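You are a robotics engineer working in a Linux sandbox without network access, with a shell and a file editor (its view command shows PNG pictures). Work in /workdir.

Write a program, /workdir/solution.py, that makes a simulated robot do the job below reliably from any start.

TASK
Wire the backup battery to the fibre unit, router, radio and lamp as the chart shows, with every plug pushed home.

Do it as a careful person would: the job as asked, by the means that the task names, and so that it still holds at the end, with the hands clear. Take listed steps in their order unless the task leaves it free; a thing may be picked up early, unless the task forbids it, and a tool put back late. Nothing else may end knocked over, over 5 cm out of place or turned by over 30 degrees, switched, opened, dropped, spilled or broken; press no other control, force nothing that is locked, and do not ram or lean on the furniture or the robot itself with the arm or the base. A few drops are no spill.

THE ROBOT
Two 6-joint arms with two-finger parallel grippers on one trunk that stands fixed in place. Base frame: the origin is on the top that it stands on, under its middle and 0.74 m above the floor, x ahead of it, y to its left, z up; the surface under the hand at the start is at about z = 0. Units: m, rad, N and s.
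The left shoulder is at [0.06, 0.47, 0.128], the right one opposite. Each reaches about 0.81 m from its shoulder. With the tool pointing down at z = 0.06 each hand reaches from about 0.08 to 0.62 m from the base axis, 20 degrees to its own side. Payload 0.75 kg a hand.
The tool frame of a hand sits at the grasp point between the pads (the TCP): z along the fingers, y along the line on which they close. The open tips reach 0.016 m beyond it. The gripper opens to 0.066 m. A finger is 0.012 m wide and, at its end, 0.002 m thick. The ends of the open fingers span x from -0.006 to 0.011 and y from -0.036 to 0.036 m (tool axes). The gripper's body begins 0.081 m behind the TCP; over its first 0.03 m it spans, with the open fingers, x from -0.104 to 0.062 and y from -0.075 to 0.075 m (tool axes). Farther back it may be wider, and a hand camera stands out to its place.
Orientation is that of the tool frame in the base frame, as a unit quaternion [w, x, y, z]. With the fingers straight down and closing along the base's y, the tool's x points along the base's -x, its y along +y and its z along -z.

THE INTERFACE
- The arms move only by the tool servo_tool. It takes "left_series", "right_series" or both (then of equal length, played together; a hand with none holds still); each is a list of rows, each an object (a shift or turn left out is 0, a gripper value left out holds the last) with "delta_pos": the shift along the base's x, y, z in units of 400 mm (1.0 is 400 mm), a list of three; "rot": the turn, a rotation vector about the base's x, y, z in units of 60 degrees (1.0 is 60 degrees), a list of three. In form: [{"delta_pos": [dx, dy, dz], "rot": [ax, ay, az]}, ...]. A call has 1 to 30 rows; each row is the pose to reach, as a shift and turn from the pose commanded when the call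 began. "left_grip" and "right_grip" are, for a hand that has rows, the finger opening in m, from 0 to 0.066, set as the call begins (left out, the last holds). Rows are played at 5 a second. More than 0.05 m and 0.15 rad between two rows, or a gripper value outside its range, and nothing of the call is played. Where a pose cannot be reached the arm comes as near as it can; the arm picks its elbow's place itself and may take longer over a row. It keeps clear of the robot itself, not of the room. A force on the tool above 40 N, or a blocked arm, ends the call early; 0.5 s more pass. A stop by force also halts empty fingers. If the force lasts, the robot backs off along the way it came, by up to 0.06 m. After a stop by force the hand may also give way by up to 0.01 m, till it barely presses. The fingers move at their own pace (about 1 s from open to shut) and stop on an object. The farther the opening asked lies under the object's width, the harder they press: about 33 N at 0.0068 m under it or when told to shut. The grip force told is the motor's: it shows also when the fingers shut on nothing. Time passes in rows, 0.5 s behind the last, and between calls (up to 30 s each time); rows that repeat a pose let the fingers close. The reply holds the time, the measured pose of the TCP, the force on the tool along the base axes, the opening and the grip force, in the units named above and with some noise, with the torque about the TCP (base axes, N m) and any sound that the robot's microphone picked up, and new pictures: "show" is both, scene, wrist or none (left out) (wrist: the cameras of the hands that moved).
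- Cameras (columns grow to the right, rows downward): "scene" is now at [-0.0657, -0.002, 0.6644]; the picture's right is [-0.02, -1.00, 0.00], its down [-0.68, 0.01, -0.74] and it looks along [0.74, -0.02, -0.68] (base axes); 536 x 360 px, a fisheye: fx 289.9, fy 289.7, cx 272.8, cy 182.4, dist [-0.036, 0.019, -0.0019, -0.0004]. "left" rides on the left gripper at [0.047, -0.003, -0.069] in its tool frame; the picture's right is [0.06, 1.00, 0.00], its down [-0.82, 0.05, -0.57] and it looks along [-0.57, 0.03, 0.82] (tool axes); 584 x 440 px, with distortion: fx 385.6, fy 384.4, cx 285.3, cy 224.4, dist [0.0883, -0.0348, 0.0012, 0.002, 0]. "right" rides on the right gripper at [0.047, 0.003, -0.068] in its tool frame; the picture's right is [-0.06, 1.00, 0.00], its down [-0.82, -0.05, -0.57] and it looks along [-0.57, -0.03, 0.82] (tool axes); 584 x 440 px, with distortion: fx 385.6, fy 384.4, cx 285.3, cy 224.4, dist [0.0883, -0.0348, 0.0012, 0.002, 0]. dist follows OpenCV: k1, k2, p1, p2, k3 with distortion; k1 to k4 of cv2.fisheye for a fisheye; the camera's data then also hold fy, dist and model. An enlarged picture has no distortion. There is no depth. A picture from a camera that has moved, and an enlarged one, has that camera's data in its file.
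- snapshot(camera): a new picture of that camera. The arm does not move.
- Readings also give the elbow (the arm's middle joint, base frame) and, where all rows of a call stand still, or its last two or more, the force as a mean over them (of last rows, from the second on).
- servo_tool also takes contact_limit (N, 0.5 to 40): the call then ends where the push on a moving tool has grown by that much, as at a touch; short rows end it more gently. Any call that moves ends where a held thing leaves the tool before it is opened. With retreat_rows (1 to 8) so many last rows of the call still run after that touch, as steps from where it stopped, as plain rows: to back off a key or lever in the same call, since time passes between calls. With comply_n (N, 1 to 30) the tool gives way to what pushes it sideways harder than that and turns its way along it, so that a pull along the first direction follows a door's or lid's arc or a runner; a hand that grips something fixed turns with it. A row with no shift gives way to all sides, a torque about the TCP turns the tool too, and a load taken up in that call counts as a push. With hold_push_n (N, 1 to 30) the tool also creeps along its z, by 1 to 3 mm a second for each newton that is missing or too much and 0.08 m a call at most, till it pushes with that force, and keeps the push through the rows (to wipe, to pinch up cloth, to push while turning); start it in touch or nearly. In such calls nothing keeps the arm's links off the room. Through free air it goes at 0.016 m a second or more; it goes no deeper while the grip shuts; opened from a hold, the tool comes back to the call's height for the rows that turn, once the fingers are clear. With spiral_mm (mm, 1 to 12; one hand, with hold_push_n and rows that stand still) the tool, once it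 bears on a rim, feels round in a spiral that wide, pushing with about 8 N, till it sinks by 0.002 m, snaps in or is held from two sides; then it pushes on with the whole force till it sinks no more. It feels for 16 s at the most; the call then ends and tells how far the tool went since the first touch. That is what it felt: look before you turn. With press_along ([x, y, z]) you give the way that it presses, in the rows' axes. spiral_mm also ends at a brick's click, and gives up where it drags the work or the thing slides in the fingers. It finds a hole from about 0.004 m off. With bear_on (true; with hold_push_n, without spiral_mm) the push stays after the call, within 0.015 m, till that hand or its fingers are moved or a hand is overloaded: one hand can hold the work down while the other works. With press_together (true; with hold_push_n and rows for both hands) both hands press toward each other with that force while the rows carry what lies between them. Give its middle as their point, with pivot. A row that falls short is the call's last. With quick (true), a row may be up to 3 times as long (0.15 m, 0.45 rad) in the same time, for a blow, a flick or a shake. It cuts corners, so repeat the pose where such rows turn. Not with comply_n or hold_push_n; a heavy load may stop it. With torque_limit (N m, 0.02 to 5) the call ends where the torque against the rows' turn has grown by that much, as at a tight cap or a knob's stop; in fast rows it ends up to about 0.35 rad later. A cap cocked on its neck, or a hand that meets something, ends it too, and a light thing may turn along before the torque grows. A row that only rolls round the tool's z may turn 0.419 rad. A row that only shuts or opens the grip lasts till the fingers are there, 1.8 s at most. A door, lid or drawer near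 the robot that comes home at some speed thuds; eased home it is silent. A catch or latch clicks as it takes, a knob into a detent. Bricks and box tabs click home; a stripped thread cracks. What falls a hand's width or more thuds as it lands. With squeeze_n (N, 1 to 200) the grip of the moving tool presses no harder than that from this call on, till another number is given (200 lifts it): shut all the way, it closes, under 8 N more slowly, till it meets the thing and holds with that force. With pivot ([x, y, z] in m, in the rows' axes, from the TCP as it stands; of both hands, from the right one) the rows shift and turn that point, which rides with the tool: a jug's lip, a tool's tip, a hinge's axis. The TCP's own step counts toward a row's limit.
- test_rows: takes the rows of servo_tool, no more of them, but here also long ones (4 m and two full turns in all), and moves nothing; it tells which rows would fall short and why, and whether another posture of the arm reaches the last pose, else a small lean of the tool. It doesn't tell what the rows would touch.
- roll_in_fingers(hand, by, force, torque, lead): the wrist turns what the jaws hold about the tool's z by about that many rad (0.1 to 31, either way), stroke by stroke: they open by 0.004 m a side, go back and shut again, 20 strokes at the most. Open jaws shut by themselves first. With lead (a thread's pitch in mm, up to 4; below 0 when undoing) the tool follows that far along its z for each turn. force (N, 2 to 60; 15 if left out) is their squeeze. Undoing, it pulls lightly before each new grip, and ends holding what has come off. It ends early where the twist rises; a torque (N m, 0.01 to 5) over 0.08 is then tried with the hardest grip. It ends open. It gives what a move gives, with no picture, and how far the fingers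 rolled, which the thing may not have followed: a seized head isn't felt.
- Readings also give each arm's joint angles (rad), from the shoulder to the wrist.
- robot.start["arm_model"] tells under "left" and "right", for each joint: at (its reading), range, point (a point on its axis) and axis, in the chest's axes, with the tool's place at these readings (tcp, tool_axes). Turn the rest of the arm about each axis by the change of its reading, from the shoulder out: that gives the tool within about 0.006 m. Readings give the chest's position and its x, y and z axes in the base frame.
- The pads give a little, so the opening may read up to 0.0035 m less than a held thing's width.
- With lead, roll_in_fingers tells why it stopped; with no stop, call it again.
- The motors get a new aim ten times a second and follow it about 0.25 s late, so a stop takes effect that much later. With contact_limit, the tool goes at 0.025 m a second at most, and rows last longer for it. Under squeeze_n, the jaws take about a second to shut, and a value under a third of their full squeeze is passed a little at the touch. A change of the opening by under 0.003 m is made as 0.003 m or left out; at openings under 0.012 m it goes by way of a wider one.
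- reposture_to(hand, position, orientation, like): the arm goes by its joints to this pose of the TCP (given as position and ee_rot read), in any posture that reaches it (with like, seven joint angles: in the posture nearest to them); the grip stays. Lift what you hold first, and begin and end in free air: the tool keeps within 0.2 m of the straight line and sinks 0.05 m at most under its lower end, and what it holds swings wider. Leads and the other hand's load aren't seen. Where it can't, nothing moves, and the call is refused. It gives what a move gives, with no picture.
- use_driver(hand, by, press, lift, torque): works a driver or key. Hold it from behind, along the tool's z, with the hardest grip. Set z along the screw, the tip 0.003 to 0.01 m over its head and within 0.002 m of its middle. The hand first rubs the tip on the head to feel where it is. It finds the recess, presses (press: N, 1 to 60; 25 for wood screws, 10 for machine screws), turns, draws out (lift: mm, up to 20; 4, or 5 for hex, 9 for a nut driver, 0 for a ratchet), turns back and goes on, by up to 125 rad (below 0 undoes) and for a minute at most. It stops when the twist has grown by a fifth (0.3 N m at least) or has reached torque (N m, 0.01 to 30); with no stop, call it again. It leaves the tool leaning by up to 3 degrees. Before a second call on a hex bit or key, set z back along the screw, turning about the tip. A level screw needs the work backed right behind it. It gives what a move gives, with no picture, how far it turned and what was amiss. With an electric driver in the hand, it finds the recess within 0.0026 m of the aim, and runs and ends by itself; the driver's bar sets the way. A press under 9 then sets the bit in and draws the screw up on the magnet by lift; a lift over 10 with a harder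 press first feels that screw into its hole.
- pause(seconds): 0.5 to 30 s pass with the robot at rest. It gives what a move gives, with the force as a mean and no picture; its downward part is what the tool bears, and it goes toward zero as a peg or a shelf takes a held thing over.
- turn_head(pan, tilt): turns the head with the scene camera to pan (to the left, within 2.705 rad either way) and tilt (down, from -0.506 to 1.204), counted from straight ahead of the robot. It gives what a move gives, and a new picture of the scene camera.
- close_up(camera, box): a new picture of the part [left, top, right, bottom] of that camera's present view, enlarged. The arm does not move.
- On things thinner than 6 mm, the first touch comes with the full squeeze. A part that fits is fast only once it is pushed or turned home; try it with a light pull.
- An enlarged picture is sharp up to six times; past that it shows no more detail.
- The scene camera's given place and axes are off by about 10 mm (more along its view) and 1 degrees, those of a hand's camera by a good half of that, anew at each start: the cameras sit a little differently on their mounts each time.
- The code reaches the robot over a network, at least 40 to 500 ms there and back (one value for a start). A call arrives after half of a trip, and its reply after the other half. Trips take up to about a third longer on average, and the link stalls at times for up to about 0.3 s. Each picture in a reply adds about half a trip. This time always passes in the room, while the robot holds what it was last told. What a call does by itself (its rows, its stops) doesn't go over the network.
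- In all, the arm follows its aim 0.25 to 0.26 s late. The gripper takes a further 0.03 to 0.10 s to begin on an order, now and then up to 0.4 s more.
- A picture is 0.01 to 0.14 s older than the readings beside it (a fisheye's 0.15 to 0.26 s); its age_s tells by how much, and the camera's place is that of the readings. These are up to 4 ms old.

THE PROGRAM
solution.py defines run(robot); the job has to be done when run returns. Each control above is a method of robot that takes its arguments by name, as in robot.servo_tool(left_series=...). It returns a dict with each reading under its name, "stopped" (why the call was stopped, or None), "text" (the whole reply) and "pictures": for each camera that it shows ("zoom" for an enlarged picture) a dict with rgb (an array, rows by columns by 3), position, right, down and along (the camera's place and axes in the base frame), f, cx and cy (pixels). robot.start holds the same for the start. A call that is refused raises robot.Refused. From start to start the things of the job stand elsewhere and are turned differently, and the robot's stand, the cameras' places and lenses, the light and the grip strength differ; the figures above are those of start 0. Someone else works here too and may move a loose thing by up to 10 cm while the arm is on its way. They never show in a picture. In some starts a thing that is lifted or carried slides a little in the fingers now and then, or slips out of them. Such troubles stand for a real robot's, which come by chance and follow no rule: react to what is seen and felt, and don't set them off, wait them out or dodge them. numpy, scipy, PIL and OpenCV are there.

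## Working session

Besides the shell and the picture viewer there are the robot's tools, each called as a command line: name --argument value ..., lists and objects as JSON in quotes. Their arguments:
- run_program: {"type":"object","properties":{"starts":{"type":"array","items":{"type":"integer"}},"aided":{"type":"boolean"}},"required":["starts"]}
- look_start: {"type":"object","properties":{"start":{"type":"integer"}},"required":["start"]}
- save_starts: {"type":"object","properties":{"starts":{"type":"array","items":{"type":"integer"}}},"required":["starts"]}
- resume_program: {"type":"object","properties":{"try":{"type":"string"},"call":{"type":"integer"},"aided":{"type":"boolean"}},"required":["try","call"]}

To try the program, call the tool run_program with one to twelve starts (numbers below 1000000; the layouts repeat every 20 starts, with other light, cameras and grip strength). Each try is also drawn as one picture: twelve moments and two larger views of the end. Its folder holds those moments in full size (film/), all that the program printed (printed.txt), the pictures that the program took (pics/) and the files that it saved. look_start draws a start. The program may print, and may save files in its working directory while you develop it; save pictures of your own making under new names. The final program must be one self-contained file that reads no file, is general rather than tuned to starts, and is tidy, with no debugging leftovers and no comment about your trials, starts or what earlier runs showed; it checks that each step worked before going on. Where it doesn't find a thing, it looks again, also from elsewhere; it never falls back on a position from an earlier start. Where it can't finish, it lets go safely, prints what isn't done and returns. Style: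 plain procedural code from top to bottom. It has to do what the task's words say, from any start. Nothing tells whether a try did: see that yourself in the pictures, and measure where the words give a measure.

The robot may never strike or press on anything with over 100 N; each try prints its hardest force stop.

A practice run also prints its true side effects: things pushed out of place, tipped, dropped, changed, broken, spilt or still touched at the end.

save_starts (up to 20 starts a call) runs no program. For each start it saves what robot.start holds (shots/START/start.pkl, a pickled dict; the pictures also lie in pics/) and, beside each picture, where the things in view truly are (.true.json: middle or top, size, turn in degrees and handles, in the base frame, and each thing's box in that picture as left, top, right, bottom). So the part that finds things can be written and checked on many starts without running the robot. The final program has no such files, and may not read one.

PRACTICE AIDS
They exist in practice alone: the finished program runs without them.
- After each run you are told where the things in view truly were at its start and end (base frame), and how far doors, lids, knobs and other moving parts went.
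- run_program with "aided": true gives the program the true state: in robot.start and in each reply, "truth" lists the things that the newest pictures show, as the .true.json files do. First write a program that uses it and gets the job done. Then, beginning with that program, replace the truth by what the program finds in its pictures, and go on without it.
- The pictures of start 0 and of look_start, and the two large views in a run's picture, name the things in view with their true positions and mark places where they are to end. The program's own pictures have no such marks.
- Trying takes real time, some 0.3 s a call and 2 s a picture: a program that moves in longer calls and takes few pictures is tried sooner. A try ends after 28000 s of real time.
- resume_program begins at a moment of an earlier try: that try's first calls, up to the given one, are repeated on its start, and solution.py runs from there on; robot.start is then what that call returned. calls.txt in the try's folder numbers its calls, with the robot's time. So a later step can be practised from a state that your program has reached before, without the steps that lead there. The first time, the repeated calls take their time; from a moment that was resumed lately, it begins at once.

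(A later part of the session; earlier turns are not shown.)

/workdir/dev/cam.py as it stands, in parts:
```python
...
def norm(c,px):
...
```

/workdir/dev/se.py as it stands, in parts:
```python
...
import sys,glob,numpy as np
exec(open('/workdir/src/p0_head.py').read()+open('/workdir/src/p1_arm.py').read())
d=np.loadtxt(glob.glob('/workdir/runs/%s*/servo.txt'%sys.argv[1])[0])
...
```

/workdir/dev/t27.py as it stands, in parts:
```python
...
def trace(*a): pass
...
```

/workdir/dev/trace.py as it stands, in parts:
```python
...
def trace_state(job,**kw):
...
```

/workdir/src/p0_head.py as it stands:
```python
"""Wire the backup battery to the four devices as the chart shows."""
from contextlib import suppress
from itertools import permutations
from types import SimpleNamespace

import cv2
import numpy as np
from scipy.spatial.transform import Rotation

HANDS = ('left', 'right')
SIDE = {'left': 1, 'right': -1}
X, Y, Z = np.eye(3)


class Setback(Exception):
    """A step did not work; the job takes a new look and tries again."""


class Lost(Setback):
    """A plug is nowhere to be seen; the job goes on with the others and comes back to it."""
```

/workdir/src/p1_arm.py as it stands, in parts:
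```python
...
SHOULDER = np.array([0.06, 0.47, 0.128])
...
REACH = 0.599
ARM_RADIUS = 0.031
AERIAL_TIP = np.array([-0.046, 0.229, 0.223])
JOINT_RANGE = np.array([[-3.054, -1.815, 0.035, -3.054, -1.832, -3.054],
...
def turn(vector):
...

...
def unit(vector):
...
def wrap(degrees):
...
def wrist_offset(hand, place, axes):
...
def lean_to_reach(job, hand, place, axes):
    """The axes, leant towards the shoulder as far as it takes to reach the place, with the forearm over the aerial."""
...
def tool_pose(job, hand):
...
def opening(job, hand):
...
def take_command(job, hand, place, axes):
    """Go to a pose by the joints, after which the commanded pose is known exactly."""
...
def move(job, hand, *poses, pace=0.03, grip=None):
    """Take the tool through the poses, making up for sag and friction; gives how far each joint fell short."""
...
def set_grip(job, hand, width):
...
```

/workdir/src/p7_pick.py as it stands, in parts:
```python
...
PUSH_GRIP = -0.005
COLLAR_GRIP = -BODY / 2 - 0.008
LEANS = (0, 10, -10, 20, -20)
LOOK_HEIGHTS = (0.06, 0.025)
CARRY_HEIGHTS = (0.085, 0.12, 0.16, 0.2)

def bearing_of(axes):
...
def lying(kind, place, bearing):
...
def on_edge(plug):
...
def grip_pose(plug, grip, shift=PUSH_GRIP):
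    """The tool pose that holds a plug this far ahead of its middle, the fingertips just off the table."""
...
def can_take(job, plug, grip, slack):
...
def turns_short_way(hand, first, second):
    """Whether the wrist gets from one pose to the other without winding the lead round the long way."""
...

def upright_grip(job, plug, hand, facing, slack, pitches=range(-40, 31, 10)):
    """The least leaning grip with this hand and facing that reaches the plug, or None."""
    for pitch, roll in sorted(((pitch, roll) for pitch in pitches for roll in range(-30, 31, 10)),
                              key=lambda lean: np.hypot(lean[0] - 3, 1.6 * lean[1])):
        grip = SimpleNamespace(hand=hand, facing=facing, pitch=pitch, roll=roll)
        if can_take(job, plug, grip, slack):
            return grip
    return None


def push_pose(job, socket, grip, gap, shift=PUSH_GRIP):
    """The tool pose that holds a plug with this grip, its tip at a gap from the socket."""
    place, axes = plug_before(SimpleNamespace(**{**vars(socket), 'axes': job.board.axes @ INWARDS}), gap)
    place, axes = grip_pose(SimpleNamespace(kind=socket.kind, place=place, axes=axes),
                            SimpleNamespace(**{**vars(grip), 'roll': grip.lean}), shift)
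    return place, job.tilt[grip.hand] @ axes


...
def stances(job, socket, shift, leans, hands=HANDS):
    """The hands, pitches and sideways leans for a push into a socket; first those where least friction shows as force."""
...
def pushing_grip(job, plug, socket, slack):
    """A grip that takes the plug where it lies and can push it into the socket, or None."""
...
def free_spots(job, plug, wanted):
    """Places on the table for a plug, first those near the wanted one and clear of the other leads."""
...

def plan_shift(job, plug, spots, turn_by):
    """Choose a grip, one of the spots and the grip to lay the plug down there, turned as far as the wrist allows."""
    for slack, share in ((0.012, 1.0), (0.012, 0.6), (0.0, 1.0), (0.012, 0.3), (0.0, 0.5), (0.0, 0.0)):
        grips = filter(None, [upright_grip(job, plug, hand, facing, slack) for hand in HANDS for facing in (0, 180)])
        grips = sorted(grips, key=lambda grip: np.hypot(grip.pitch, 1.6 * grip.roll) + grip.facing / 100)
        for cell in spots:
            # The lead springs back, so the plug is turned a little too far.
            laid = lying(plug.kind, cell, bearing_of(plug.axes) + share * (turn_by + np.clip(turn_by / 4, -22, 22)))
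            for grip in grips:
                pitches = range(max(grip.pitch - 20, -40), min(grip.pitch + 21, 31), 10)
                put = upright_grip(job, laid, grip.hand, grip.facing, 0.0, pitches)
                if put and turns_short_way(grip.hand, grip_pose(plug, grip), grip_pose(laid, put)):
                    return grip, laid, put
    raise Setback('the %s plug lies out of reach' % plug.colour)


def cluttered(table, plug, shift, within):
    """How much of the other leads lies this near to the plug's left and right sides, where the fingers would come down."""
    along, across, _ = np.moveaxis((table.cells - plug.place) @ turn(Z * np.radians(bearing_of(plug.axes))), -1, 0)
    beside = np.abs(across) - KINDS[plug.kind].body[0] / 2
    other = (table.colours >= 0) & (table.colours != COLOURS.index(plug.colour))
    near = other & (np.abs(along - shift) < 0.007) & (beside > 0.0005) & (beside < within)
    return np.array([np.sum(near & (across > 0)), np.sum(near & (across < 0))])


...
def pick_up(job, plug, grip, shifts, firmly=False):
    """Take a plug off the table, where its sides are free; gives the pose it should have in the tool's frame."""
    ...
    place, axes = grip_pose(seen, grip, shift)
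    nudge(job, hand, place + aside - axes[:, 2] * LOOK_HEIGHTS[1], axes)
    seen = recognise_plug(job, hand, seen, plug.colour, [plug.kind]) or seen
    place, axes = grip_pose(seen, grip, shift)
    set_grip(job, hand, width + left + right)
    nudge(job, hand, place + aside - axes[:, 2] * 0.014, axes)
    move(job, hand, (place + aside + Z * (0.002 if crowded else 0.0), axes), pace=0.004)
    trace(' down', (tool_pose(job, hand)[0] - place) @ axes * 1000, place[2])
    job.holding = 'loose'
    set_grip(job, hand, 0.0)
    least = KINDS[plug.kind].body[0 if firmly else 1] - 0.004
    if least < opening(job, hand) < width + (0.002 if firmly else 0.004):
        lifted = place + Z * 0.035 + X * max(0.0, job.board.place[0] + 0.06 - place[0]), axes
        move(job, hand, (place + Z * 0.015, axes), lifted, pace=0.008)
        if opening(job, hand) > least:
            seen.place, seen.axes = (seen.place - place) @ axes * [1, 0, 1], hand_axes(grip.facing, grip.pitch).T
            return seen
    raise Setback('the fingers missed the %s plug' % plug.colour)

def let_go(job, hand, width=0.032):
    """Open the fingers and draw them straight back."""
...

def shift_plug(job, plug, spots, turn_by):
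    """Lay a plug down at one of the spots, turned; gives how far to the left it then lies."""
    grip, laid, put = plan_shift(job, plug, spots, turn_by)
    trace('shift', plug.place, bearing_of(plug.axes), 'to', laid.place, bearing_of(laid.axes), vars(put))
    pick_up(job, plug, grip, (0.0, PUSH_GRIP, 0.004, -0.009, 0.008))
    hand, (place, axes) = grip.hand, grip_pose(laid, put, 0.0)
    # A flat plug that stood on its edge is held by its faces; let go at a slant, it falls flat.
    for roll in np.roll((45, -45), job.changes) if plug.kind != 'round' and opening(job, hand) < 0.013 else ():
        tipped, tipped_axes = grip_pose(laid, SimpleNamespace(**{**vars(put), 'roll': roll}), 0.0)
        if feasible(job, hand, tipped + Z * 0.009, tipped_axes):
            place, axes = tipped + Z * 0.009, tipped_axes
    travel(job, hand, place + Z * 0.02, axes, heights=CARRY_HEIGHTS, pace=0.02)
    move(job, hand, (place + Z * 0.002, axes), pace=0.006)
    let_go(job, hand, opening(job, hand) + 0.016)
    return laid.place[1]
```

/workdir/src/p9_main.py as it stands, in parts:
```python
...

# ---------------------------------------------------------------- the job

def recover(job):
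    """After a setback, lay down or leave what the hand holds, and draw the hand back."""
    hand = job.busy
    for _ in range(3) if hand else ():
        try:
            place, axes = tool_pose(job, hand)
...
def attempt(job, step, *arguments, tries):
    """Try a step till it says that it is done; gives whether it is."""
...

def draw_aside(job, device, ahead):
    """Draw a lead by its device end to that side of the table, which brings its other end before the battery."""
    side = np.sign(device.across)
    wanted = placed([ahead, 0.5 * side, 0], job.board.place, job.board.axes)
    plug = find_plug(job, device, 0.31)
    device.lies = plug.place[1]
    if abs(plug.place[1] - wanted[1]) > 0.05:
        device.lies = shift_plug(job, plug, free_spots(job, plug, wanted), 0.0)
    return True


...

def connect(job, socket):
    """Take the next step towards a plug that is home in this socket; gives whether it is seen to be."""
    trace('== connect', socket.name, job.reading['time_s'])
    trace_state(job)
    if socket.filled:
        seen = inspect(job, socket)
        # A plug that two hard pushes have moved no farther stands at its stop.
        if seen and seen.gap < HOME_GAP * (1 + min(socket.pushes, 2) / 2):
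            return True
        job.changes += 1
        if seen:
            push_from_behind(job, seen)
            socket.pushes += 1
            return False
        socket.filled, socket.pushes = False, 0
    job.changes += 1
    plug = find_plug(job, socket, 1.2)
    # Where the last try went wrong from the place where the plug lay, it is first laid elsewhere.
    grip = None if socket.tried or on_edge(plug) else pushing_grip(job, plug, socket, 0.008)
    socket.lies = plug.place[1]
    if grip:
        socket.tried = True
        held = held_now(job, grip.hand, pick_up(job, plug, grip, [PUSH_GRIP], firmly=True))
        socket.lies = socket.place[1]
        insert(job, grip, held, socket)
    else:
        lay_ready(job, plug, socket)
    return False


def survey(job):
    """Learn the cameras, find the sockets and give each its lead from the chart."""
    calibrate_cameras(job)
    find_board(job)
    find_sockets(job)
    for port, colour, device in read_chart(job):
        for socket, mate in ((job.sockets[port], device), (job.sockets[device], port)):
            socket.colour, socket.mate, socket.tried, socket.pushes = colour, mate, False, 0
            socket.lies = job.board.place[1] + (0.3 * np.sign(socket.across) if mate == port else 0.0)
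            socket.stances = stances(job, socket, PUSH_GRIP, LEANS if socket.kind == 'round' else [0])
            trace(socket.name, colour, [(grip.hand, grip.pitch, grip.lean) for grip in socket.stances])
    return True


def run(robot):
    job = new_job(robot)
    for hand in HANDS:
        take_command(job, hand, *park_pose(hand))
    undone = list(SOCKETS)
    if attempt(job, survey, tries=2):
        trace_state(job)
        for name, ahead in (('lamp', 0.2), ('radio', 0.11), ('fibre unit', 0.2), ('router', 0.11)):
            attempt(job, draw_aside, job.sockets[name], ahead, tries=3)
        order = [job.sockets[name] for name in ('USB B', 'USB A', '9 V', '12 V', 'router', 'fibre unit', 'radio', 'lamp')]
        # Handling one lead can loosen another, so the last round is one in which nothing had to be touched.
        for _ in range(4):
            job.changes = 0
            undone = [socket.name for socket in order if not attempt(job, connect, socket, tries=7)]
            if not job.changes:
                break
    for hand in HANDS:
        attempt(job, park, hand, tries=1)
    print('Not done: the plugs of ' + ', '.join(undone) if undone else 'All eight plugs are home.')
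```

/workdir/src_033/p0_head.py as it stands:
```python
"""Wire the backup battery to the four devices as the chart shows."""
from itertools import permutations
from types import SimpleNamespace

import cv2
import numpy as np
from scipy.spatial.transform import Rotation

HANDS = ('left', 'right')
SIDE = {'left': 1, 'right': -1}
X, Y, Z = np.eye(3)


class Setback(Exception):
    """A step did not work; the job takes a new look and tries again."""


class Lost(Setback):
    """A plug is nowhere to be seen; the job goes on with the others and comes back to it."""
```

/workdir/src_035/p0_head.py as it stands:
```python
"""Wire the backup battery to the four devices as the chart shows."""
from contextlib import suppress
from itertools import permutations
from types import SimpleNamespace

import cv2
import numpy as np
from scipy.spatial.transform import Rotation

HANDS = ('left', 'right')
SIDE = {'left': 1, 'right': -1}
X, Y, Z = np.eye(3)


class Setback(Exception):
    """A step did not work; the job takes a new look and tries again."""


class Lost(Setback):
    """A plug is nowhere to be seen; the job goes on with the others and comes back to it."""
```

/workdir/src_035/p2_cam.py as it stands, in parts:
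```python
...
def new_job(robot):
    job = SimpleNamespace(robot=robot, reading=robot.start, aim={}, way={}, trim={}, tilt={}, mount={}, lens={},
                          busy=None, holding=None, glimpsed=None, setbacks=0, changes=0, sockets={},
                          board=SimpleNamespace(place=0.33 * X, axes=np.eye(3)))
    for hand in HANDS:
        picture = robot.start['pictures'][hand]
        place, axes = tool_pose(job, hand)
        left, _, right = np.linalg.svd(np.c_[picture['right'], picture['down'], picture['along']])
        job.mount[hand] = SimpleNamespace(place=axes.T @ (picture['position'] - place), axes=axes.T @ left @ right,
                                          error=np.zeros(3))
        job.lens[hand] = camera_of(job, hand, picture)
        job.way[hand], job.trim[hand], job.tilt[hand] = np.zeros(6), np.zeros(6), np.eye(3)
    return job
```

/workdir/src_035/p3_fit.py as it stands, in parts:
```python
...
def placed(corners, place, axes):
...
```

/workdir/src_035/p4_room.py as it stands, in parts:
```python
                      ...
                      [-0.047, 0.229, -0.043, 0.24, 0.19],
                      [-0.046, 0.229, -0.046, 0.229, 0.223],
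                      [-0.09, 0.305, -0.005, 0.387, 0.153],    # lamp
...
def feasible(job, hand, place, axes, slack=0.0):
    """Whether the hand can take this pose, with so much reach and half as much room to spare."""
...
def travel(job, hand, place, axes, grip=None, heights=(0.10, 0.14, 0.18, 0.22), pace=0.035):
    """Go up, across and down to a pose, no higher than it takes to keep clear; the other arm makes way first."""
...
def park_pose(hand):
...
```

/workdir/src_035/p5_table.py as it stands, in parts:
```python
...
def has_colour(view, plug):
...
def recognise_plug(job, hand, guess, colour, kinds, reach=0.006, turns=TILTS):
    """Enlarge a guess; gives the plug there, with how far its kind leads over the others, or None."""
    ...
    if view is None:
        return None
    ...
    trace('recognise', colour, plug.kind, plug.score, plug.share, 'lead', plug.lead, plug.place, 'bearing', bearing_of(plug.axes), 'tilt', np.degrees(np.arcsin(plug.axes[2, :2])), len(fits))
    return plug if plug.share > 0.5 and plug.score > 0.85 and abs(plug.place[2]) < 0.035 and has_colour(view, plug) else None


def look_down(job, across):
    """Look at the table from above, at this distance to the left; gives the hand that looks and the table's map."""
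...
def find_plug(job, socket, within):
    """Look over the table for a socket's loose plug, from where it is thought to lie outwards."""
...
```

```bash
cd /workdir; python3 - <<'E'
import re
def sub(f,a,b):
    s=open('src/'+f).read(); assert s.count(a)==1,(f,a,s.count(a)); open('src/'+f,'w').write(s.replace(a,b))
sub('p1_arm.py','AERIAL_TIP = np.array([-0.046, 0.229, 0.223])','AERIAL_TIP = np.array([-0.046, 0.229, 0.23])')
sub('p4_room.py','[-0.046, 0.229, -0.046, 0.229, 0.223]','[-0.046, 0.229, -0.046, 0.229, 0.23]')
sub('p5_table.py',"""    return plug if plug.share > 0.5 and plug.score > 0.85 and abs(plug.place[2]) < 0.035 and has_colour(view, plug) else None
""","""    if plug.share < 0.5 or plug.score < 0.85 or abs(plug.place[2]) > 0.035 or not has_colour(view, plug):
        return None
    # Its size tells only roughly how far off it is, but it cannot lie under the table's top.
    sight = plug.place - view.place
    plug.place = plug.place + sight * max(0.0, 0.003 - plug.place[2]) / sight[2]
    return plug
""")
s=open('src/p7_pick.py').read()
a=s.index('def upright_grip'); b=s.index('def push_pose')
s=s[:a]+'''def upright_grip(job, plug, hand, facing, slack, pitches, rolls):
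    """The least leaning grip with this hand and facing that reaches the plug, or None."""
    for pitch, roll in sorted(product(pitches, rolls), key=lambda lean: np.hypot(lean[0] - 3, 1.6 * lean[1])):
        grip = SimpleNamespace(hand=hand, facing=facing, pitch=pitch, roll=roll)
        if can_take(job, plug, grip, slack):
            return grip
    return None


'''+s[b:]
a=s.index('def plan_shift'); b=s.index('def cluttered')
s=s[:a]+'''def plan_lay(job, plug, grips, spots, turn_by, rolls):
    """The first spot where one of the grips can lay the plug down, so turned; gives that grip, the plug and the grip there."""
    for cell, grip in product(spots, grips):
        laid = lying(plug.kind, cell, bearing_of(plug.axes) + turn_by)
        pitches = [pitch for pitch in PITCHES if abs(pitch - grip.pitch) <= 20]
        put = upright_grip(job, laid, grip.hand, grip.facing, 0.0, pitches, rolls)
        if put and turns_short_way(grip.hand, grip_pose(plug, grip), grip_pose(laid, put)):
            return grip, laid, put
    return None


def plan_shift(job, plug, spots, turn_by):
    """Choose a grip, one of the spots and the grip to lay the plug down there, turned as far as the wrist allows."""
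    for slack, share in ((0.012, 1.0), (0.012, 0.6), (0.0, 1.0), (0.012, 0.3), (0.0, 0.5), (0.0, 0.0)):
        # The fingers roll a flat plug with them, and too far rolled it ends on its edge.
        rolls = range(-30, 31, 10) if plug.kind == 'round' else (0, 10, -10) if slack else (0, 10, -10, 20, -20)
        grips = filter(None, [upright_grip(job, plug, hand, facing, slack, PITCHES, rolls) for hand in HANDS for facing in (0, 180)])
        grips = sorted(grips, key=lambda grip: np.hypot(grip.pitch, 1.6 * grip.roll) + grip.facing / 100)
        plan = plan_lay(job, plug, grips, spots, share * turn_by, rolls)
        if plan:
            return plan
    raise Setback('the %s plug lies out of reach' % plug.colour)


'''+s[b:]
a=s.index('def shift_plug')
s=s[:a]+'''def shift_plug(job, plug, spots, turn_by, by_way_of=None):
    """Lay a plug down at one of the spots, turned; gives how far to the left it then lies."""
    grip, laid, put = plan_shift(job, plug, spots, turn_by)
    trace('shift', plug.place, bearing_of(plug.axes), 'to', laid.place, bearing_of(laid.axes), vars(put))
    pick_up(job, plug, grip, (0.0, PUSH_GRIP, 0.004, -0.009, 0.008))
    hand, (place, axes) = grip.hand, grip_pose(laid, put, 0.0)
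    if plug.kind != 'round' and opening(job, hand) < 0.013:
        # It stood on its edge and is held by its faces; let go at a slant, it falls flat. The two sides are tried in turn.
        job.slant = -job.slant
        turn_by = wrap(bearing_of(laid.axes) - bearing_of(plug.axes))
        _, laid, put = plan_lay(job, plug, [grip], spots, turn_by, [job.slant]) or (grip, laid, put)
        place, axes = grip_pose(laid, put, 0.0)
        place = place + Z * 0.009
        trace('tip over', laid.place, vars(put))
    if by_way_of is not None:
        travel(job, hand, by_way_of, tool_pose(job, hand)[1], heights=CARRY_HEIGHTS, pace=0.02)
    # The plug comes in tip first, so that its lead trails straight behind it and does not swing it round.
    behind = [place - laid.axes[:, 0] * run + Z * (0.02 + 0.2 * run) for run in (0.15, 0.12, 0.09, 0.06, 0.03, 0.0)]
    behind = next((point for point in behind if feasible(job, hand, point, lean_to_reach(job, hand, point, axes), -0.001)
                   and np.linalg.norm(wrist_offset(hand, point, axes)) < REACH + 0.06), behind[-1])
    trace(' trail', behind, place)
    if by_way_of is None:
        travel(job, hand, behind, axes, heights=CARRY_HEIGHTS, pace=0.02)
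    move(job, hand, (behind, axes), (place + Z * 0.015, axes), pace=0.015)
    move(job, hand, (place + Z * 0.002, axes), pace=0.006)
    let_go(job, hand, opening(job, hand) + 0.016)
    return laid.place[1]


'''
s=s.replace("LEANS = (0, 10, -10, 20, -20)\n","LEANS = (0, 10, -10, 20, -20)\nPITCHES = range(-40, 31, 10)\n")
s=s.replace("""    job.holding = 'loose'
    set_grip(job, hand, 0.0)
    least""","""    if firmly and (place - tool_pose(job, hand)[0]) @ axes[:, 2] > 0.005:
        raise Setback('the fingers do not get down beside the %s plug' % plug.colour)
    job.holding = 'loose'
    set_grip(job, hand, 0.0)
    least""")
open('src/p7_pick.py','w').write(s)
sub('p0_head.py','from itertools import permutations','from itertools import permutations, product')
sub('p2_cam.py','setbacks=0, changes=0,','setbacks=0, changes=0, slant=50,')
s=open('src/p9_main.py').read()
a=s.index('def draw_aside'); b=s.index('def connect')
s=s[:a]+'''def draw_aside(job, device):
    """Draw a lead by its device end to that side of the table, which brings its other end clear of the far side's leads."""
    side, port = np.sign(device.across), job.sockets[device.mate]
    across, height = DRAWS[device.name]
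    far = placed([0.2, 0.6 * side, height], job.board.place, job.board.axes)
    if SIDE[port.stances[0].hand] != side:
        far = placed([0.2, 0.54 * side, 0.085], job.board.place, job.board.axes)
    plug = find_plug(job, device, 0.31)
    device.lies = plug.place[1]
    spots = free_spots(job, plug, placed([0.09, across * side, 0], job.board.place, job.board.axes))
    device.lies = shift_plug(job, plug, spots, wrap(180 + 10 * side - bearing_of(plug.axes)), far)
    port.lies = job.board.place[1] + 0.1 * side
    return True


def lay_ready(job, plug, socket):
    """Lay a plug down before its socket, so that the hand that is to push it in can take it."""
    side = SIDE[socket.stances[0].hand]
    shoulder, spots = SHOULDER * [1, side, 0], free_spots(job, plug, socket.place + 0.11 * X)
    # The lead may draw the plug off its spot, and turn it back; so each time it is turned farther.
    good = [cell for cell in spots if all(pushing_grip(job, lying(plug.kind, cell + 0.03 * unit(cell - shoulder), turned), socket, 0.012)
                                          for turned in (180, 180 + 22 * side))]
    nearer = sorted(spots[::3], key=lambda cell: np.linalg.norm(cell - shoulder))
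    turn_by = wrap(180 + 35 * side - bearing_of(plug.axes)) + 25 * side * (socket.lays % 3)
    socket.lays += 1
    socket.lies = shift_plug(job, plug, good + nearer, turn_by)
    socket.tried = False


'''+s[b:]
s=s.replace("""    grip = None if socket.tried or on_edge(plug) else pushing_grip(job, plug, socket, 0.008)
""","""    level = lying(plug.kind, plug.place, bearing_of(plug.axes))
    grip = None if socket.tried or on_edge(plug) else pushing_grip(job, level, socket, 0.008)
""")
s=s.replace("socket.colour, socket.mate, socket.tried, socket.pushes = colour, mate, False, 0","socket.colour, socket.mate, socket.tried, socket.pushes, socket.lays = colour, mate, False, 0, 0")
s=s.replace("""        for name, ahead in (('lamp', 0.2), ('radio', 0.11), ('fibre unit', 0.2), ('router', 0.11)):
            attempt(job, draw_aside, job.sockets[name], ahead, tries=3)
""","""        for name in DRAWS:
            attempt(job, draw_aside, job.sockets[name], tries=3)
""")
s=s.replace("tries=7)]","tries=10)]")
s=s.replace("""# ---------------------------------------------------------------- the job

""","""# ---------------------------------------------------------------- the job

# How far to the side each device's plug is laid at first, and how high it is lifted to draw its lead along.
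DRAWS = {'fibre unit': (0.5, 0.12), 'router': (0.42, 0.21), 'lamp': (0.5, 0.15), 'radio': (0.42, 0.23)}


""")
open('src/p9_main.py','w').write(s)
E
cat > dev/driver.py <<'E'
def run(robot):
    job = new_job(robot)
    for hand in HANDS:
        take_command(job, hand, *park_pose(hand))
    if attempt(job, survey, tries=2):
        trace_state(job)
        for name in DRAWS:
            attempt(job, draw_aside, job.sockets[name], tries=3)
        trace_state(job)
        for across in (0.42, 0.2, 0.0, -0.2, -0.42):
            hand, table = look_down(job, job.board.place[1] + across)
            trace('final look', across)
    for hand in HANDS:
        attempt(job, park, hand, tries=1)
E
bash dev/b.sh trace.py driver.py; cat dev/t27.py
```

```text
exec(open('/workdir/dev/off.py').read())
import time
def trace(*a): pass
for run,n,cases in (('032_start2',38,[('12 V',(0.494,0.064),44),('USB B',(0.45,0.05),-100),('USB B',(0.55,-0.1),90),('USB A',(0.5,0.1),90),('9 V',(0.55,0.05),80),('9 V',(0.55,0.05),-80)]),('032_start0',39,[('USB A',(0.477,-0.103),-71),('lamp',(0.52,0.455),79),('router',(0.44,-0.46),-99),('USB B',(0.55,-0.05),-90),('USB B',(0.55,-0.05),90)])):
    d,_=pickle.load(open(f'/workdir/runs/{run}/job_{n}.pkl','rb')); job=SimpleNamespace(**d)
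    def free_spots(job,plug,wanted):
        c=[np.array([x,y,0.004]) for x in np.arange(job.board.place[0]+0.075,job.board.place[0]+0.23,0.015) for y in np.arange(wanted[1]-0.18,wanted[1]+0.18,0.015)]
        return sorted(c,key=lambda p:np.linalg.norm(p[:2]-wanted[:2]))
    for name,p,b in cases:
        so=job.sockets[name]; plug=lying(so.kind,np.array(p),b); plug.colour=so.colour
        for k in range(4):
            t=time.time()
            g=pushing_grip(job,plug,so,0.008)
            if g: print('  direct',vars(g)); break
            def shift_plug(job,plug,spots,turn_by):
                global R
                R=plan_shift(job,plug,spots,turn_by); return 0
            lay_ready(job,plug,so); g,laid,put=R
            print(name,plug.place[:2],round(bearing_of(plug.axes)),list(vars(g).values()),'->',laid.place[:2],round(bearing_of(laid.axes)),list(vars(put).values())[2:],'%.1fs'%(time.time()-t))
            turned=wrap(bearing_of(laid.axes)-bearing_of(plug.axes))
            plug=lying(so.kind,laid.place,bearing_of(laid.axes)-0.2*turned); plug.colour=so.colour
```

```bash
cd /workdir && ls && ls src dev && wc -l src/*.py solution.py && cat dev/b.sh && cat dev/driver.py && cat dev/trace.py
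```

```text
dev
pics
runs
shots
solution.py
src
src_028
src_031
src_032
src_033
src_035
start0
view
dev:
a1.py
a2.py
a3.py
a4.py
a5.py
a6.py
a7.py
a8.py
b.sh
ba.pkl
ba.py
cam.py
d1.py
d2.py
d3.py
d4.py
dr.py
driver.py
e1.py
e10.py
e11.py
e12.py
e13.py
e2.py
e3.py
e4.py
e5.py
e6.py
e7.py
e8.py
e9.py
fr.py
kin.py
kin2.py
look.py
mk.sh
mkset.py
mont.py
off.py
pc.py
plot.py
pv.py
sd.py
se.py
set_031_start1.pkl
set_a.pkl
sf.py
sm.sh
sub.py
sv.py
sw.py
sx.py
t1.py
t10.py
t11.py
t12.py
t13.py
t14.py
t15.py
t16.py
t17.py
t18.py
t19.py
t2.py
t20.py
t21.py
t22.py
t23.py
t24.py
t25.py
t26.py
t27.py
t28.py
t29.py
t3.py
t30.py
t31.py
t4.py
t5.py
t6.py
t7.py
t8.py
t9.py
trace.py
xj.py
xlib.py
xvis.py

src:
p0_head.py
p1_arm.py
p2_cam.py
p3_fit.py
p4_room.py
p5_table.py
p6_board.py
p7_pick.py
p8_push.py
p9_main.py
    22 src/p0_head.py
   199 src/p1_arm.py
    74 src/p2_cam.py
   174 src/p3_fit.py
    63 src/p4_room.py
   154 src/p5_table.py
   130 src/p6_board.py
   260 src/p7_pick.py
   212 src/p8_push.py
   187 src/p9_main.py
  1527 solution.py
  3002 total
#!/bin/bash
cd /workdir; cat src/p*.py "${@/#/dev/}" > solution.py; python3 -c "exec(open('solution.py').read())" && (python3 -m pyflakes solution.py 2>/dev/null | head; true)
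def run(robot):
    job = new_job(robot)
    for hand in HANDS:
        take_command(job, hand, *park_pose(hand))
    if attempt(job, survey, tries=2):
        trace_state(job)
        for name in DRAWS:
            attempt(job, draw_aside, job.sockets[name], tries=3)
        trace_state(job)
        for across in (0.42, 0.2, 0.0, -0.2, -0.42):
            hand, table = look_down(job, job.board.place[1] + across)
            trace('final look', across)
    for hand in HANDS:
        attempt(job, park, hand, tries=1)

import pickle as _pickle, copy as _copy
class _Proxy:
    def __init__(self,robot,first=0):
        self._r=robot; self.start=robot.start; self.Refused=robot.Refused; self.n=first; self.t=robot.start.get('time_s',0); self.job=None; self.log=[]
    def __getattr__(self,k):
        f=getattr(self._r,k)
        def call(**kw):
            self.n+=1; r=f(**kw); self.t=r.get('time_s',self.t)
            return r
        return call
_P=[None]
def _fmt(a):
    if isinstance(a,(float,np.floating)): return '%.4g'%a if abs(a)>=0.1 else '%.3f'%a
    if isinstance(a,(np.ndarray,list,tuple)): return '['+' '.join(_fmt(b) for b in a)+']'
    return str(a)
def trace(*a):
    p=_P[0]
    with open('trace.txt','a') as f: f.write('%d %.0f '%(p.n,p.t)+' '.join(_fmt(b) for b in a)+'\n')
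def trace_state(job,**kw):
    d={k:v for k,v in vars(job).items() if k not in('robot','reading','lens')}; d['reading']={k:v for k,v in job.reading.items() if k!='pictures'}
    d['lens']={h:SimpleNamespace(**{**vars(v),'rgb':np.zeros((440,584,0)),'smooth':None}) for h,v in job.lens.items()}
    _pickle.dump((d,kw),open('job_%d.pkl'%_P[0].n,'wb'))
def trace_servo(job,hand):
    r=job.reading
    with open('servo.txt','a') as f: f.write(' '.join('%.5f'%v for v in np.r_[_P[0].n,SIDE[hand],bool(r['stopped']),job.aim[hand],joints_now(job,hand),r[hand+'_contact_force'],r[hand+'_moment'],job.way[hand],job.trim[hand]])+'\n')
_new_job=new_job
def new_job(robot):
    _P[0]=_Proxy(robot); return _new_job(_P[0])
def load(robot,run,n):
    import glob
    d,kw=_pickle.load(open(glob.glob('/workdir/runs/%s*/job_%d.pkl'%(run,n))[0],'rb')); _P[0]=_Proxy(robot,n)
    return SimpleNamespace(**d,robot=_P[0]),SimpleNamespace(**kw)
_attempt=attempt
def attempt(job,step,*a,tries):
    if _P[0].t>LIMIT and step is not park: return False
    return _attempt(job,step,*a,tries=tries)
LIMIT=1900
```

```bash
cd /workdir && cat src/p0_head.py src/p1_arm.py src/p2_cam.py
```

```text
"""Wire the backup battery to the four devices as the chart shows."""
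from contextlib import suppress
from itertools import permutations, product
from types import SimpleNamespace

import cv2
import numpy as np
from scipy.spatial.transform import Rotation

HANDS = ('left', 'right')
SIDE = {'left': 1, 'right': -1}
X, Y, Z = np.eye(3)


class Setback(Exception):
    """A step did not work; the job takes a new look and tries again."""


class Lost(Setback):
    """A plug is nowhere to be seen; the job goes on with the others and comes back to it."""


# ---------------------------------------------------------------- the arms

SHOULDER = np.array([0.06, 0.47, 0.128])
UPPER_ARM = np.array([0.05955, 0.0, 0.3])
FOREARM = 0.3
WRIST_TO_TCP = 0.1993
REACH = 0.599
ARM_RADIUS = 0.031
AERIAL_TIP = np.array([-0.046, 0.229, 0.23])
JOINT_RANGE = np.array([[-3.054, -1.815, 0.035, -3.054, -1.832, -3.054],
                        [3.054, 1.221, 3.106, 3.054, 2.199, 3.054]])
TOOL_ON_WRIST = np.array([[0.0, 0, 1], [0, 1, 0], [-1, 0, 0]])
# A joint rests short of its aim by its sag, and by its friction on the side it came from (rad).
SAG = np.array([0.0, -0.019, -0.007, 0.001, 0.0, 0.0])
FRICTION = np.array([0.002, 0.015, 0.007, 0.003, 0.003, 0.002])
STIFFNESS = np.array([60.0, 135.0, 120.0, 58.0, 58.0, 10.0])


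def turn(vector):
    return Rotation.from_rotvec(vector).as_matrix()


def turn_vector(matrix):
    return Rotation.from_matrix(matrix).as_rotvec()


def unit(vector):
    return vector / np.linalg.norm(vector)


def heading(degrees):
    return np.array([np.cos(np.radians(degrees)), np.sin(np.radians(degrees)), 0.0])


def wrap(degrees):
    return (degrees + 180) % 360 - 180


def hand_axes(yaw, pitch=0.0, roll=0.0):
    """Fingers down, camera side towards yaw, the wrist leant that way by pitch; roll is about the level x."""
    return Rotation.from_euler('ZXY', [yaw, roll, pitch], degrees=True).as_matrix() * [1, -1, -1]


def forward(hand, joints):
    """Place and axes of the tool, and its Jacobian."""
    side = SIDE[hand]
    pivots = np.array([[0, 0, -side], Y, Y, [-side, 0, 0], Y, [-side, 0, 0]], float)
    links = [SHOULDER * [1, side, 1], 0 * X, UPPER_ARM, FOREARM * X, 0 * X, 0 * X]
    place, axes, points, lines = np.zeros(3), np.eye(3), [], []
    for pivot, link, angle in zip(pivots, links, joints - [0, 0, np.pi / 2, 0, 0, 0]):
        place = place + axes @ link
        points.append(place)
        lines.append(axes @ pivot)
        axes = axes @ turn(pivot * angle)
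    place = place + axes[:, 0] * WRIST_TO_TCP
    return place, axes @ TOOL_ON_WRIST, np.vstack([np.cross(lines, place - points).T, np.transpose(lines)])


def wrist_offset(hand, place, axes):
    return place - axes[:, 2] * WRIST_TO_TCP - SHOULDER * [1, SIDE[hand], 1]


def inverse(hand, place, axes):
    side = SIDE[hand]
    wrist = wrist_offset(hand, place, axes)
    upper, bend = np.linalg.norm(UPPER_ARM), np.arctan2(UPPER_ARM[0], UPPER_ARM[2])
    span = min(np.linalg.norm(wrist), upper + FOREARM - 1e-4)
    bearing = np.arctan2(wrist[1], wrist[0])
    rise = np.arctan2(wrist[2], np.hypot(wrist[0], wrist[1]))
    shoulder = np.pi / 2 - rise - bend - np.arccos((upper ** 2 + span ** 2 - FOREARM ** 2) / (2 * upper * span))
    elbow = np.pi + bend - np.arccos((upper ** 2 + FOREARM ** 2 - span ** 2) / (2 * upper * FOREARM))
    rest = turn(Y * (np.pi / 2 - shoulder - elbow)) @ turn(-Z * bearing) @ axes @ TOOL_ON_WRIST.T
    return np.array([-side * bearing, shoulder, elbow, -side * np.arctan2(rest[1, 0], -rest[2, 0]),
                     np.arccos(np.clip(rest[0, 0], -1, 1)), -side * np.arctan2(rest[0, 1], rest[0, 2])])


def reachable(hand, place, axes, slack=0.0, joint_slack=0.04):
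    if np.linalg.norm(wrist_offset(hand, place, axes)) > REACH - slack:
        return False
    joints = inverse(hand, place, axes)
    return bool(np.all(joints > JOINT_RANGE[0] + joint_slack) and np.all(joints < JOINT_RANGE[1] - joint_slack))


def arm_points(job, hand, place, axes):
    """Points along both sides of the arm, in the board's frame, with the known error of the readings taken out."""
    axes = job.tilt[hand].T @ axes
    joints = inverse(hand, place, axes)
    shoulder, wrist = SHOULDER * [1, SIDE[hand], 1], place - axes[:, 2] * WRIST_TO_TCP
    elbow = shoulder + turn(-Z * SIDE[hand] * joints[0]) @ turn(Y * joints[1]) @ UPPER_ARM
    middle = np.r_[np.linspace(shoulder, elbow, 10), np.linspace(elbow, wrist, 30), np.linspace(wrist, place, 6)[1:3]]
    aside = np.outer(np.r_[np.full(10, 0.028), np.linspace(0.028, 0.006, 32)], unit(np.cross(Z, wrist - shoulder)))
    return (np.r_[middle + aside, middle, middle - aside] - job.board.place) @ job.board.axes


def lean_to_reach(job, hand, place, axes):
    """The axes, leant towards the shoulder as far as it takes to reach the place, with the forearm over the aerial."""
    for _ in range(120):
        wrist = wrist_offset(hand, place, axes)
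        over_aerial = np.linalg.norm(arm_points(job, hand, place, axes) - AERIAL_TIP, axis=1).min()
        if np.linalg.norm(wrist) <= REACH and over_aerial > ARM_RADIUS + 0.0005:
            break
        axes = turn(0.005 * unit(np.cross(axes[:, 2], wrist))) @ axes
    return axes


def joints_now(job, hand):
    """The joint readings, which are coarse, refined by the reading of the tool's place."""
    joints = np.delete(job.reading[hand + '_joint angles'], 2)
    place, _, jacobian = forward(hand, joints)
    return joints + np.linalg.pinv(jacobian[:3]) @ (job.reading[hand + '_position'] - place)


def tool_pose(job, hand):
    return forward(hand, joints_now(job, hand))[:2]


def opening(job, hand):
    return job.reading[hand + '_opening']


def take_command(job, hand, place, axes):
    """Go to a pose by the joints, after which the commanded pose is known exactly."""
    x, y, z, w = Rotation.from_matrix(axes).as_quat()
    joints = inverse(hand, place, axes)
    job.reading = job.robot.reposture_to(hand=hand, position=place.tolist(), orientation=[w, x, y, z],
                                         like=np.insert(joints, 2, 0.0).tolist())
    job.aim[hand] = joints


def renew_command(job, hand):
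    """A stop leaves the commanded pose a little unsure; in free air it is made known again."""
    place, axes, _ = forward(hand, job.aim[hand])
    take_command(job, hand, place, lean_to_reach(job, hand, place, axes))


def play(job, hand, aims, grip=None):
    """Command these joint angles one after the other, in rows short enough for the servo."""
    path = [job.aim[hand]]
    for aim in np.clip(aims, JOINT_RANGE[0] + 0.005, JOINT_RANGE[1] - 0.005):
        (place, axes, _), (last_place, last_axes, _) = forward(hand, aim), forward(hand, path[-1])
        length = max(np.linalg.norm(place - last_place) / 0.04, np.linalg.norm(turn_vector(axes @ last_axes.T)) / 0.13,
                     np.abs(aim - path[-1]).max() / 0.25)
        path += list(np.linspace(path[-1], aim, int(length) + 2)[1:])
    for first in range(1, len(path), 22):
        start, start_axes, _ = forward(hand, job.aim[hand])
        rows = []
        for aim in path[first:first + 22]:
            place, axes, _ = forward(hand, aim)
            rows.append({'delta_pos': ((place - start) / 0.4).tolist(),
                         'rot': (turn_vector(axes @ start_axes.T) / (np.pi / 3)).tolist()})
        order = {hand + '_series': rows}
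        if grip is not None and first == 1:
            order[hand + '_grip'] = float(grip)
        job.reading = job.robot.servo_tool(**order)
        job.aim[hand] = aim
        trace_servo(job, hand)
        if job.reading['stopped']:
            job.aim[hand] = joints_now(job, hand) + SAG
            raise Setback('the %s arm stopped: %s' % (hand, job.reading['stopped']))
        if np.abs(joints_now(job, hand) - aim).max() > 0.4:
            job.aim[hand] = joints_now(job, hand)
            raise Setback('the %s arm does not follow' % hand)


def joint_path(job, hand, poses, pace):
    """Joint angles along straight lines from where the tool is through the poses."""
    path = [joints_now(job, hand)]
    for place, axes in poses:
        begin, end = path[-1], inverse(hand, place, lean_to_reach(job, hand, place, axes))
        start = forward(hand, begin)[0]
        count = int(max(np.linalg.norm(place - start) / pace, np.abs(end - begin)[3:].max() / 0.12)) + 1
        for share in np.arange(1, count + 1) / count:
            blend = begin + share * (end - begin)
            between = start + share * (place - start)
            joints = inverse(hand, between, lean_to_reach(job, hand, between, forward(hand, blend)[1]))
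            path.append(joints if np.abs(joints - blend).max() < 1.0 else blend)


def move(job, hand, *poses, pace=0.03, grip=None):
    """Take the tool through the poses, making up for sag and friction; gives how far each joint fell short."""
    path, aims = joint_path(job, hand, poses, pace), []
    for joints, step in zip(path[1:], np.diff(path, axis=0)):
        job.way[hand] = np.where(np.abs(step) > 0.001, np.sign(step), job.way[hand])
        aims.append(joints + SAG + FRICTION * job.way[hand] + job.trim[hand])
    play(job, hand, aims + aims[-1:] * 2, grip)
    return path[-1] - joints_now(job, hand)


def nudge(job, hand, place, axes, pace=0.012, gain=0.6):
    """A short move in free air, from whose shortfall the next one learns."""
    short = move(job, hand, (place, axes), pace=pace)
    job.trim[hand] = np.clip(job.trim[hand] + gain * short, -0.03, 0.03)


def set_grip(job, hand, width):
    play(job, hand, [job.aim[hand]] * 5, width)


# ---------------------------------------------------------------- the hand cameras

def camera_of(job, hand, picture):
    """A picture with its lens, and its place corrected by what the fingertips showed."""
    tool, mount = tool_pose(job, hand), job.mount[hand]
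    return SimpleNamespace(
        rgb=np.ascontiguousarray(picture['rgb']), smooth=cv2.GaussianBlur(picture['rgb'].astype(np.float32), (0, 0), 1.0),
        tool=tool, place=placed(mount.place + mount.error, *tool), axes=tool[1] @ mount.axes,
        focal=np.array([picture['f'], picture.get('fy', picture['f'])]),
        centre=np.array([picture['cx'], picture['cy']]), bend=picture.get('dist'))


def project(view, points):
    local = (np.asarray(points) - view.place) @ view.axes
    flat = local[..., :2] / np.maximum(local[..., 2:], 1e-3)
    if view.bend is not None:
        k1, k2, p1, p2, k3 = view.bend
        x, y = flat[..., 0], flat[..., 1]
        square = np.minimum(x * x + y * y, 1.5)
        gain = 1 + square * (k1 + square * (k2 + square * k3))
        flat = np.stack([x * gain + 2 * p1 * x * y + p2 * (square + 2 * x * x),
                         y * gain + 2 * p2 * x * y + p1 * (square + 2 * y * y)], -1)
    return flat * view.focal + view.centre


def sample(image, pixels):
    pixels = np.asarray(pixels, np.float32)
    return cv2.remap(image, pixels[..., 0], pixels[..., 1], cv2.INTER_LINEAR, borderMode=cv2.BORDER_REPLICATE)


def snapshot(job, hand):
    return camera_of(job, hand, job.robot.snapshot(camera=hand)['pictures'][hand])


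def close_up(job, hand, points):
    """An enlarged picture that holds these points, or None where they are out of view."""
    whole = SimpleNamespace(**vars(job.lens[hand]))
    place, axes = tool_pose(job, hand)
    whole.place, whole.axes = place + axes @ (job.mount[hand].place + job.mount[hand].error), axes @ job.mount[hand].axes
    size = np.array(whole.rgb.shape[1::-1], float)
    pixels = project(whole, points)
    middle = (pixels.min(0) + pixels.max(0)) / 2
    if np.any(middle < 0) or np.any(middle > size):
        return None
    half = size / 2 * np.clip((np.ptp(pixels, axis=0) / size).max(), 0.18, 0.9)
    middle = np.clip(middle, half, size - half)
    box = np.clip(np.r_[middle - half, middle + half], 0, np.r_[size, size])
    return camera_of(job, hand, job.robot.close_up(camera=hand, box=box.tolist())['pictures']['zoom'])


def aim_camera(job, hand, place, target, yaw=0.0):
    """The tool pose that puts the camera at a place, looking at a target."""
    mount = job.mount[hand]
    axes = hand_axes(yaw, -35)
    along, wanted = axes @ mount.axes[:, 2], unit(np.subtract(target, place))
    axes = turn(unit(np.cross(along, wanted)) * np.arccos(along @ wanted)) @ axes
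    return place - axes @ mount.place, axes


def new_job(robot):
    job = SimpleNamespace(robot=robot, reading=robot.start, aim={}, way={}, trim={}, tilt={}, mount={}, lens={},
                          busy=None, holding=None, glimpsed=None, setbacks=0, changes=0, slant=50, sockets={},
                          board=SimpleNamespace(place=0.33 * X, axes=np.eye(3)))
    for hand in HANDS:
        picture = robot.start['pictures'][hand]
        place, axes = tool_pose(job, hand)
        left, _, right = np.linalg.svd(np.c_[picture['right'], picture['down'], picture['along']])
        job.mount[hand] = SimpleNamespace(place=axes.T @ (picture['position'] - place), axes=axes.T @ left @ right,
                                          error=np.zeros(3))
        job.lens[hand] = camera_of(job, hand, picture)
        job.way[hand], job.trim[hand], job.tilt[hand] = np.zeros(6), np.zeros(6), np.eye(3)
    return job
```

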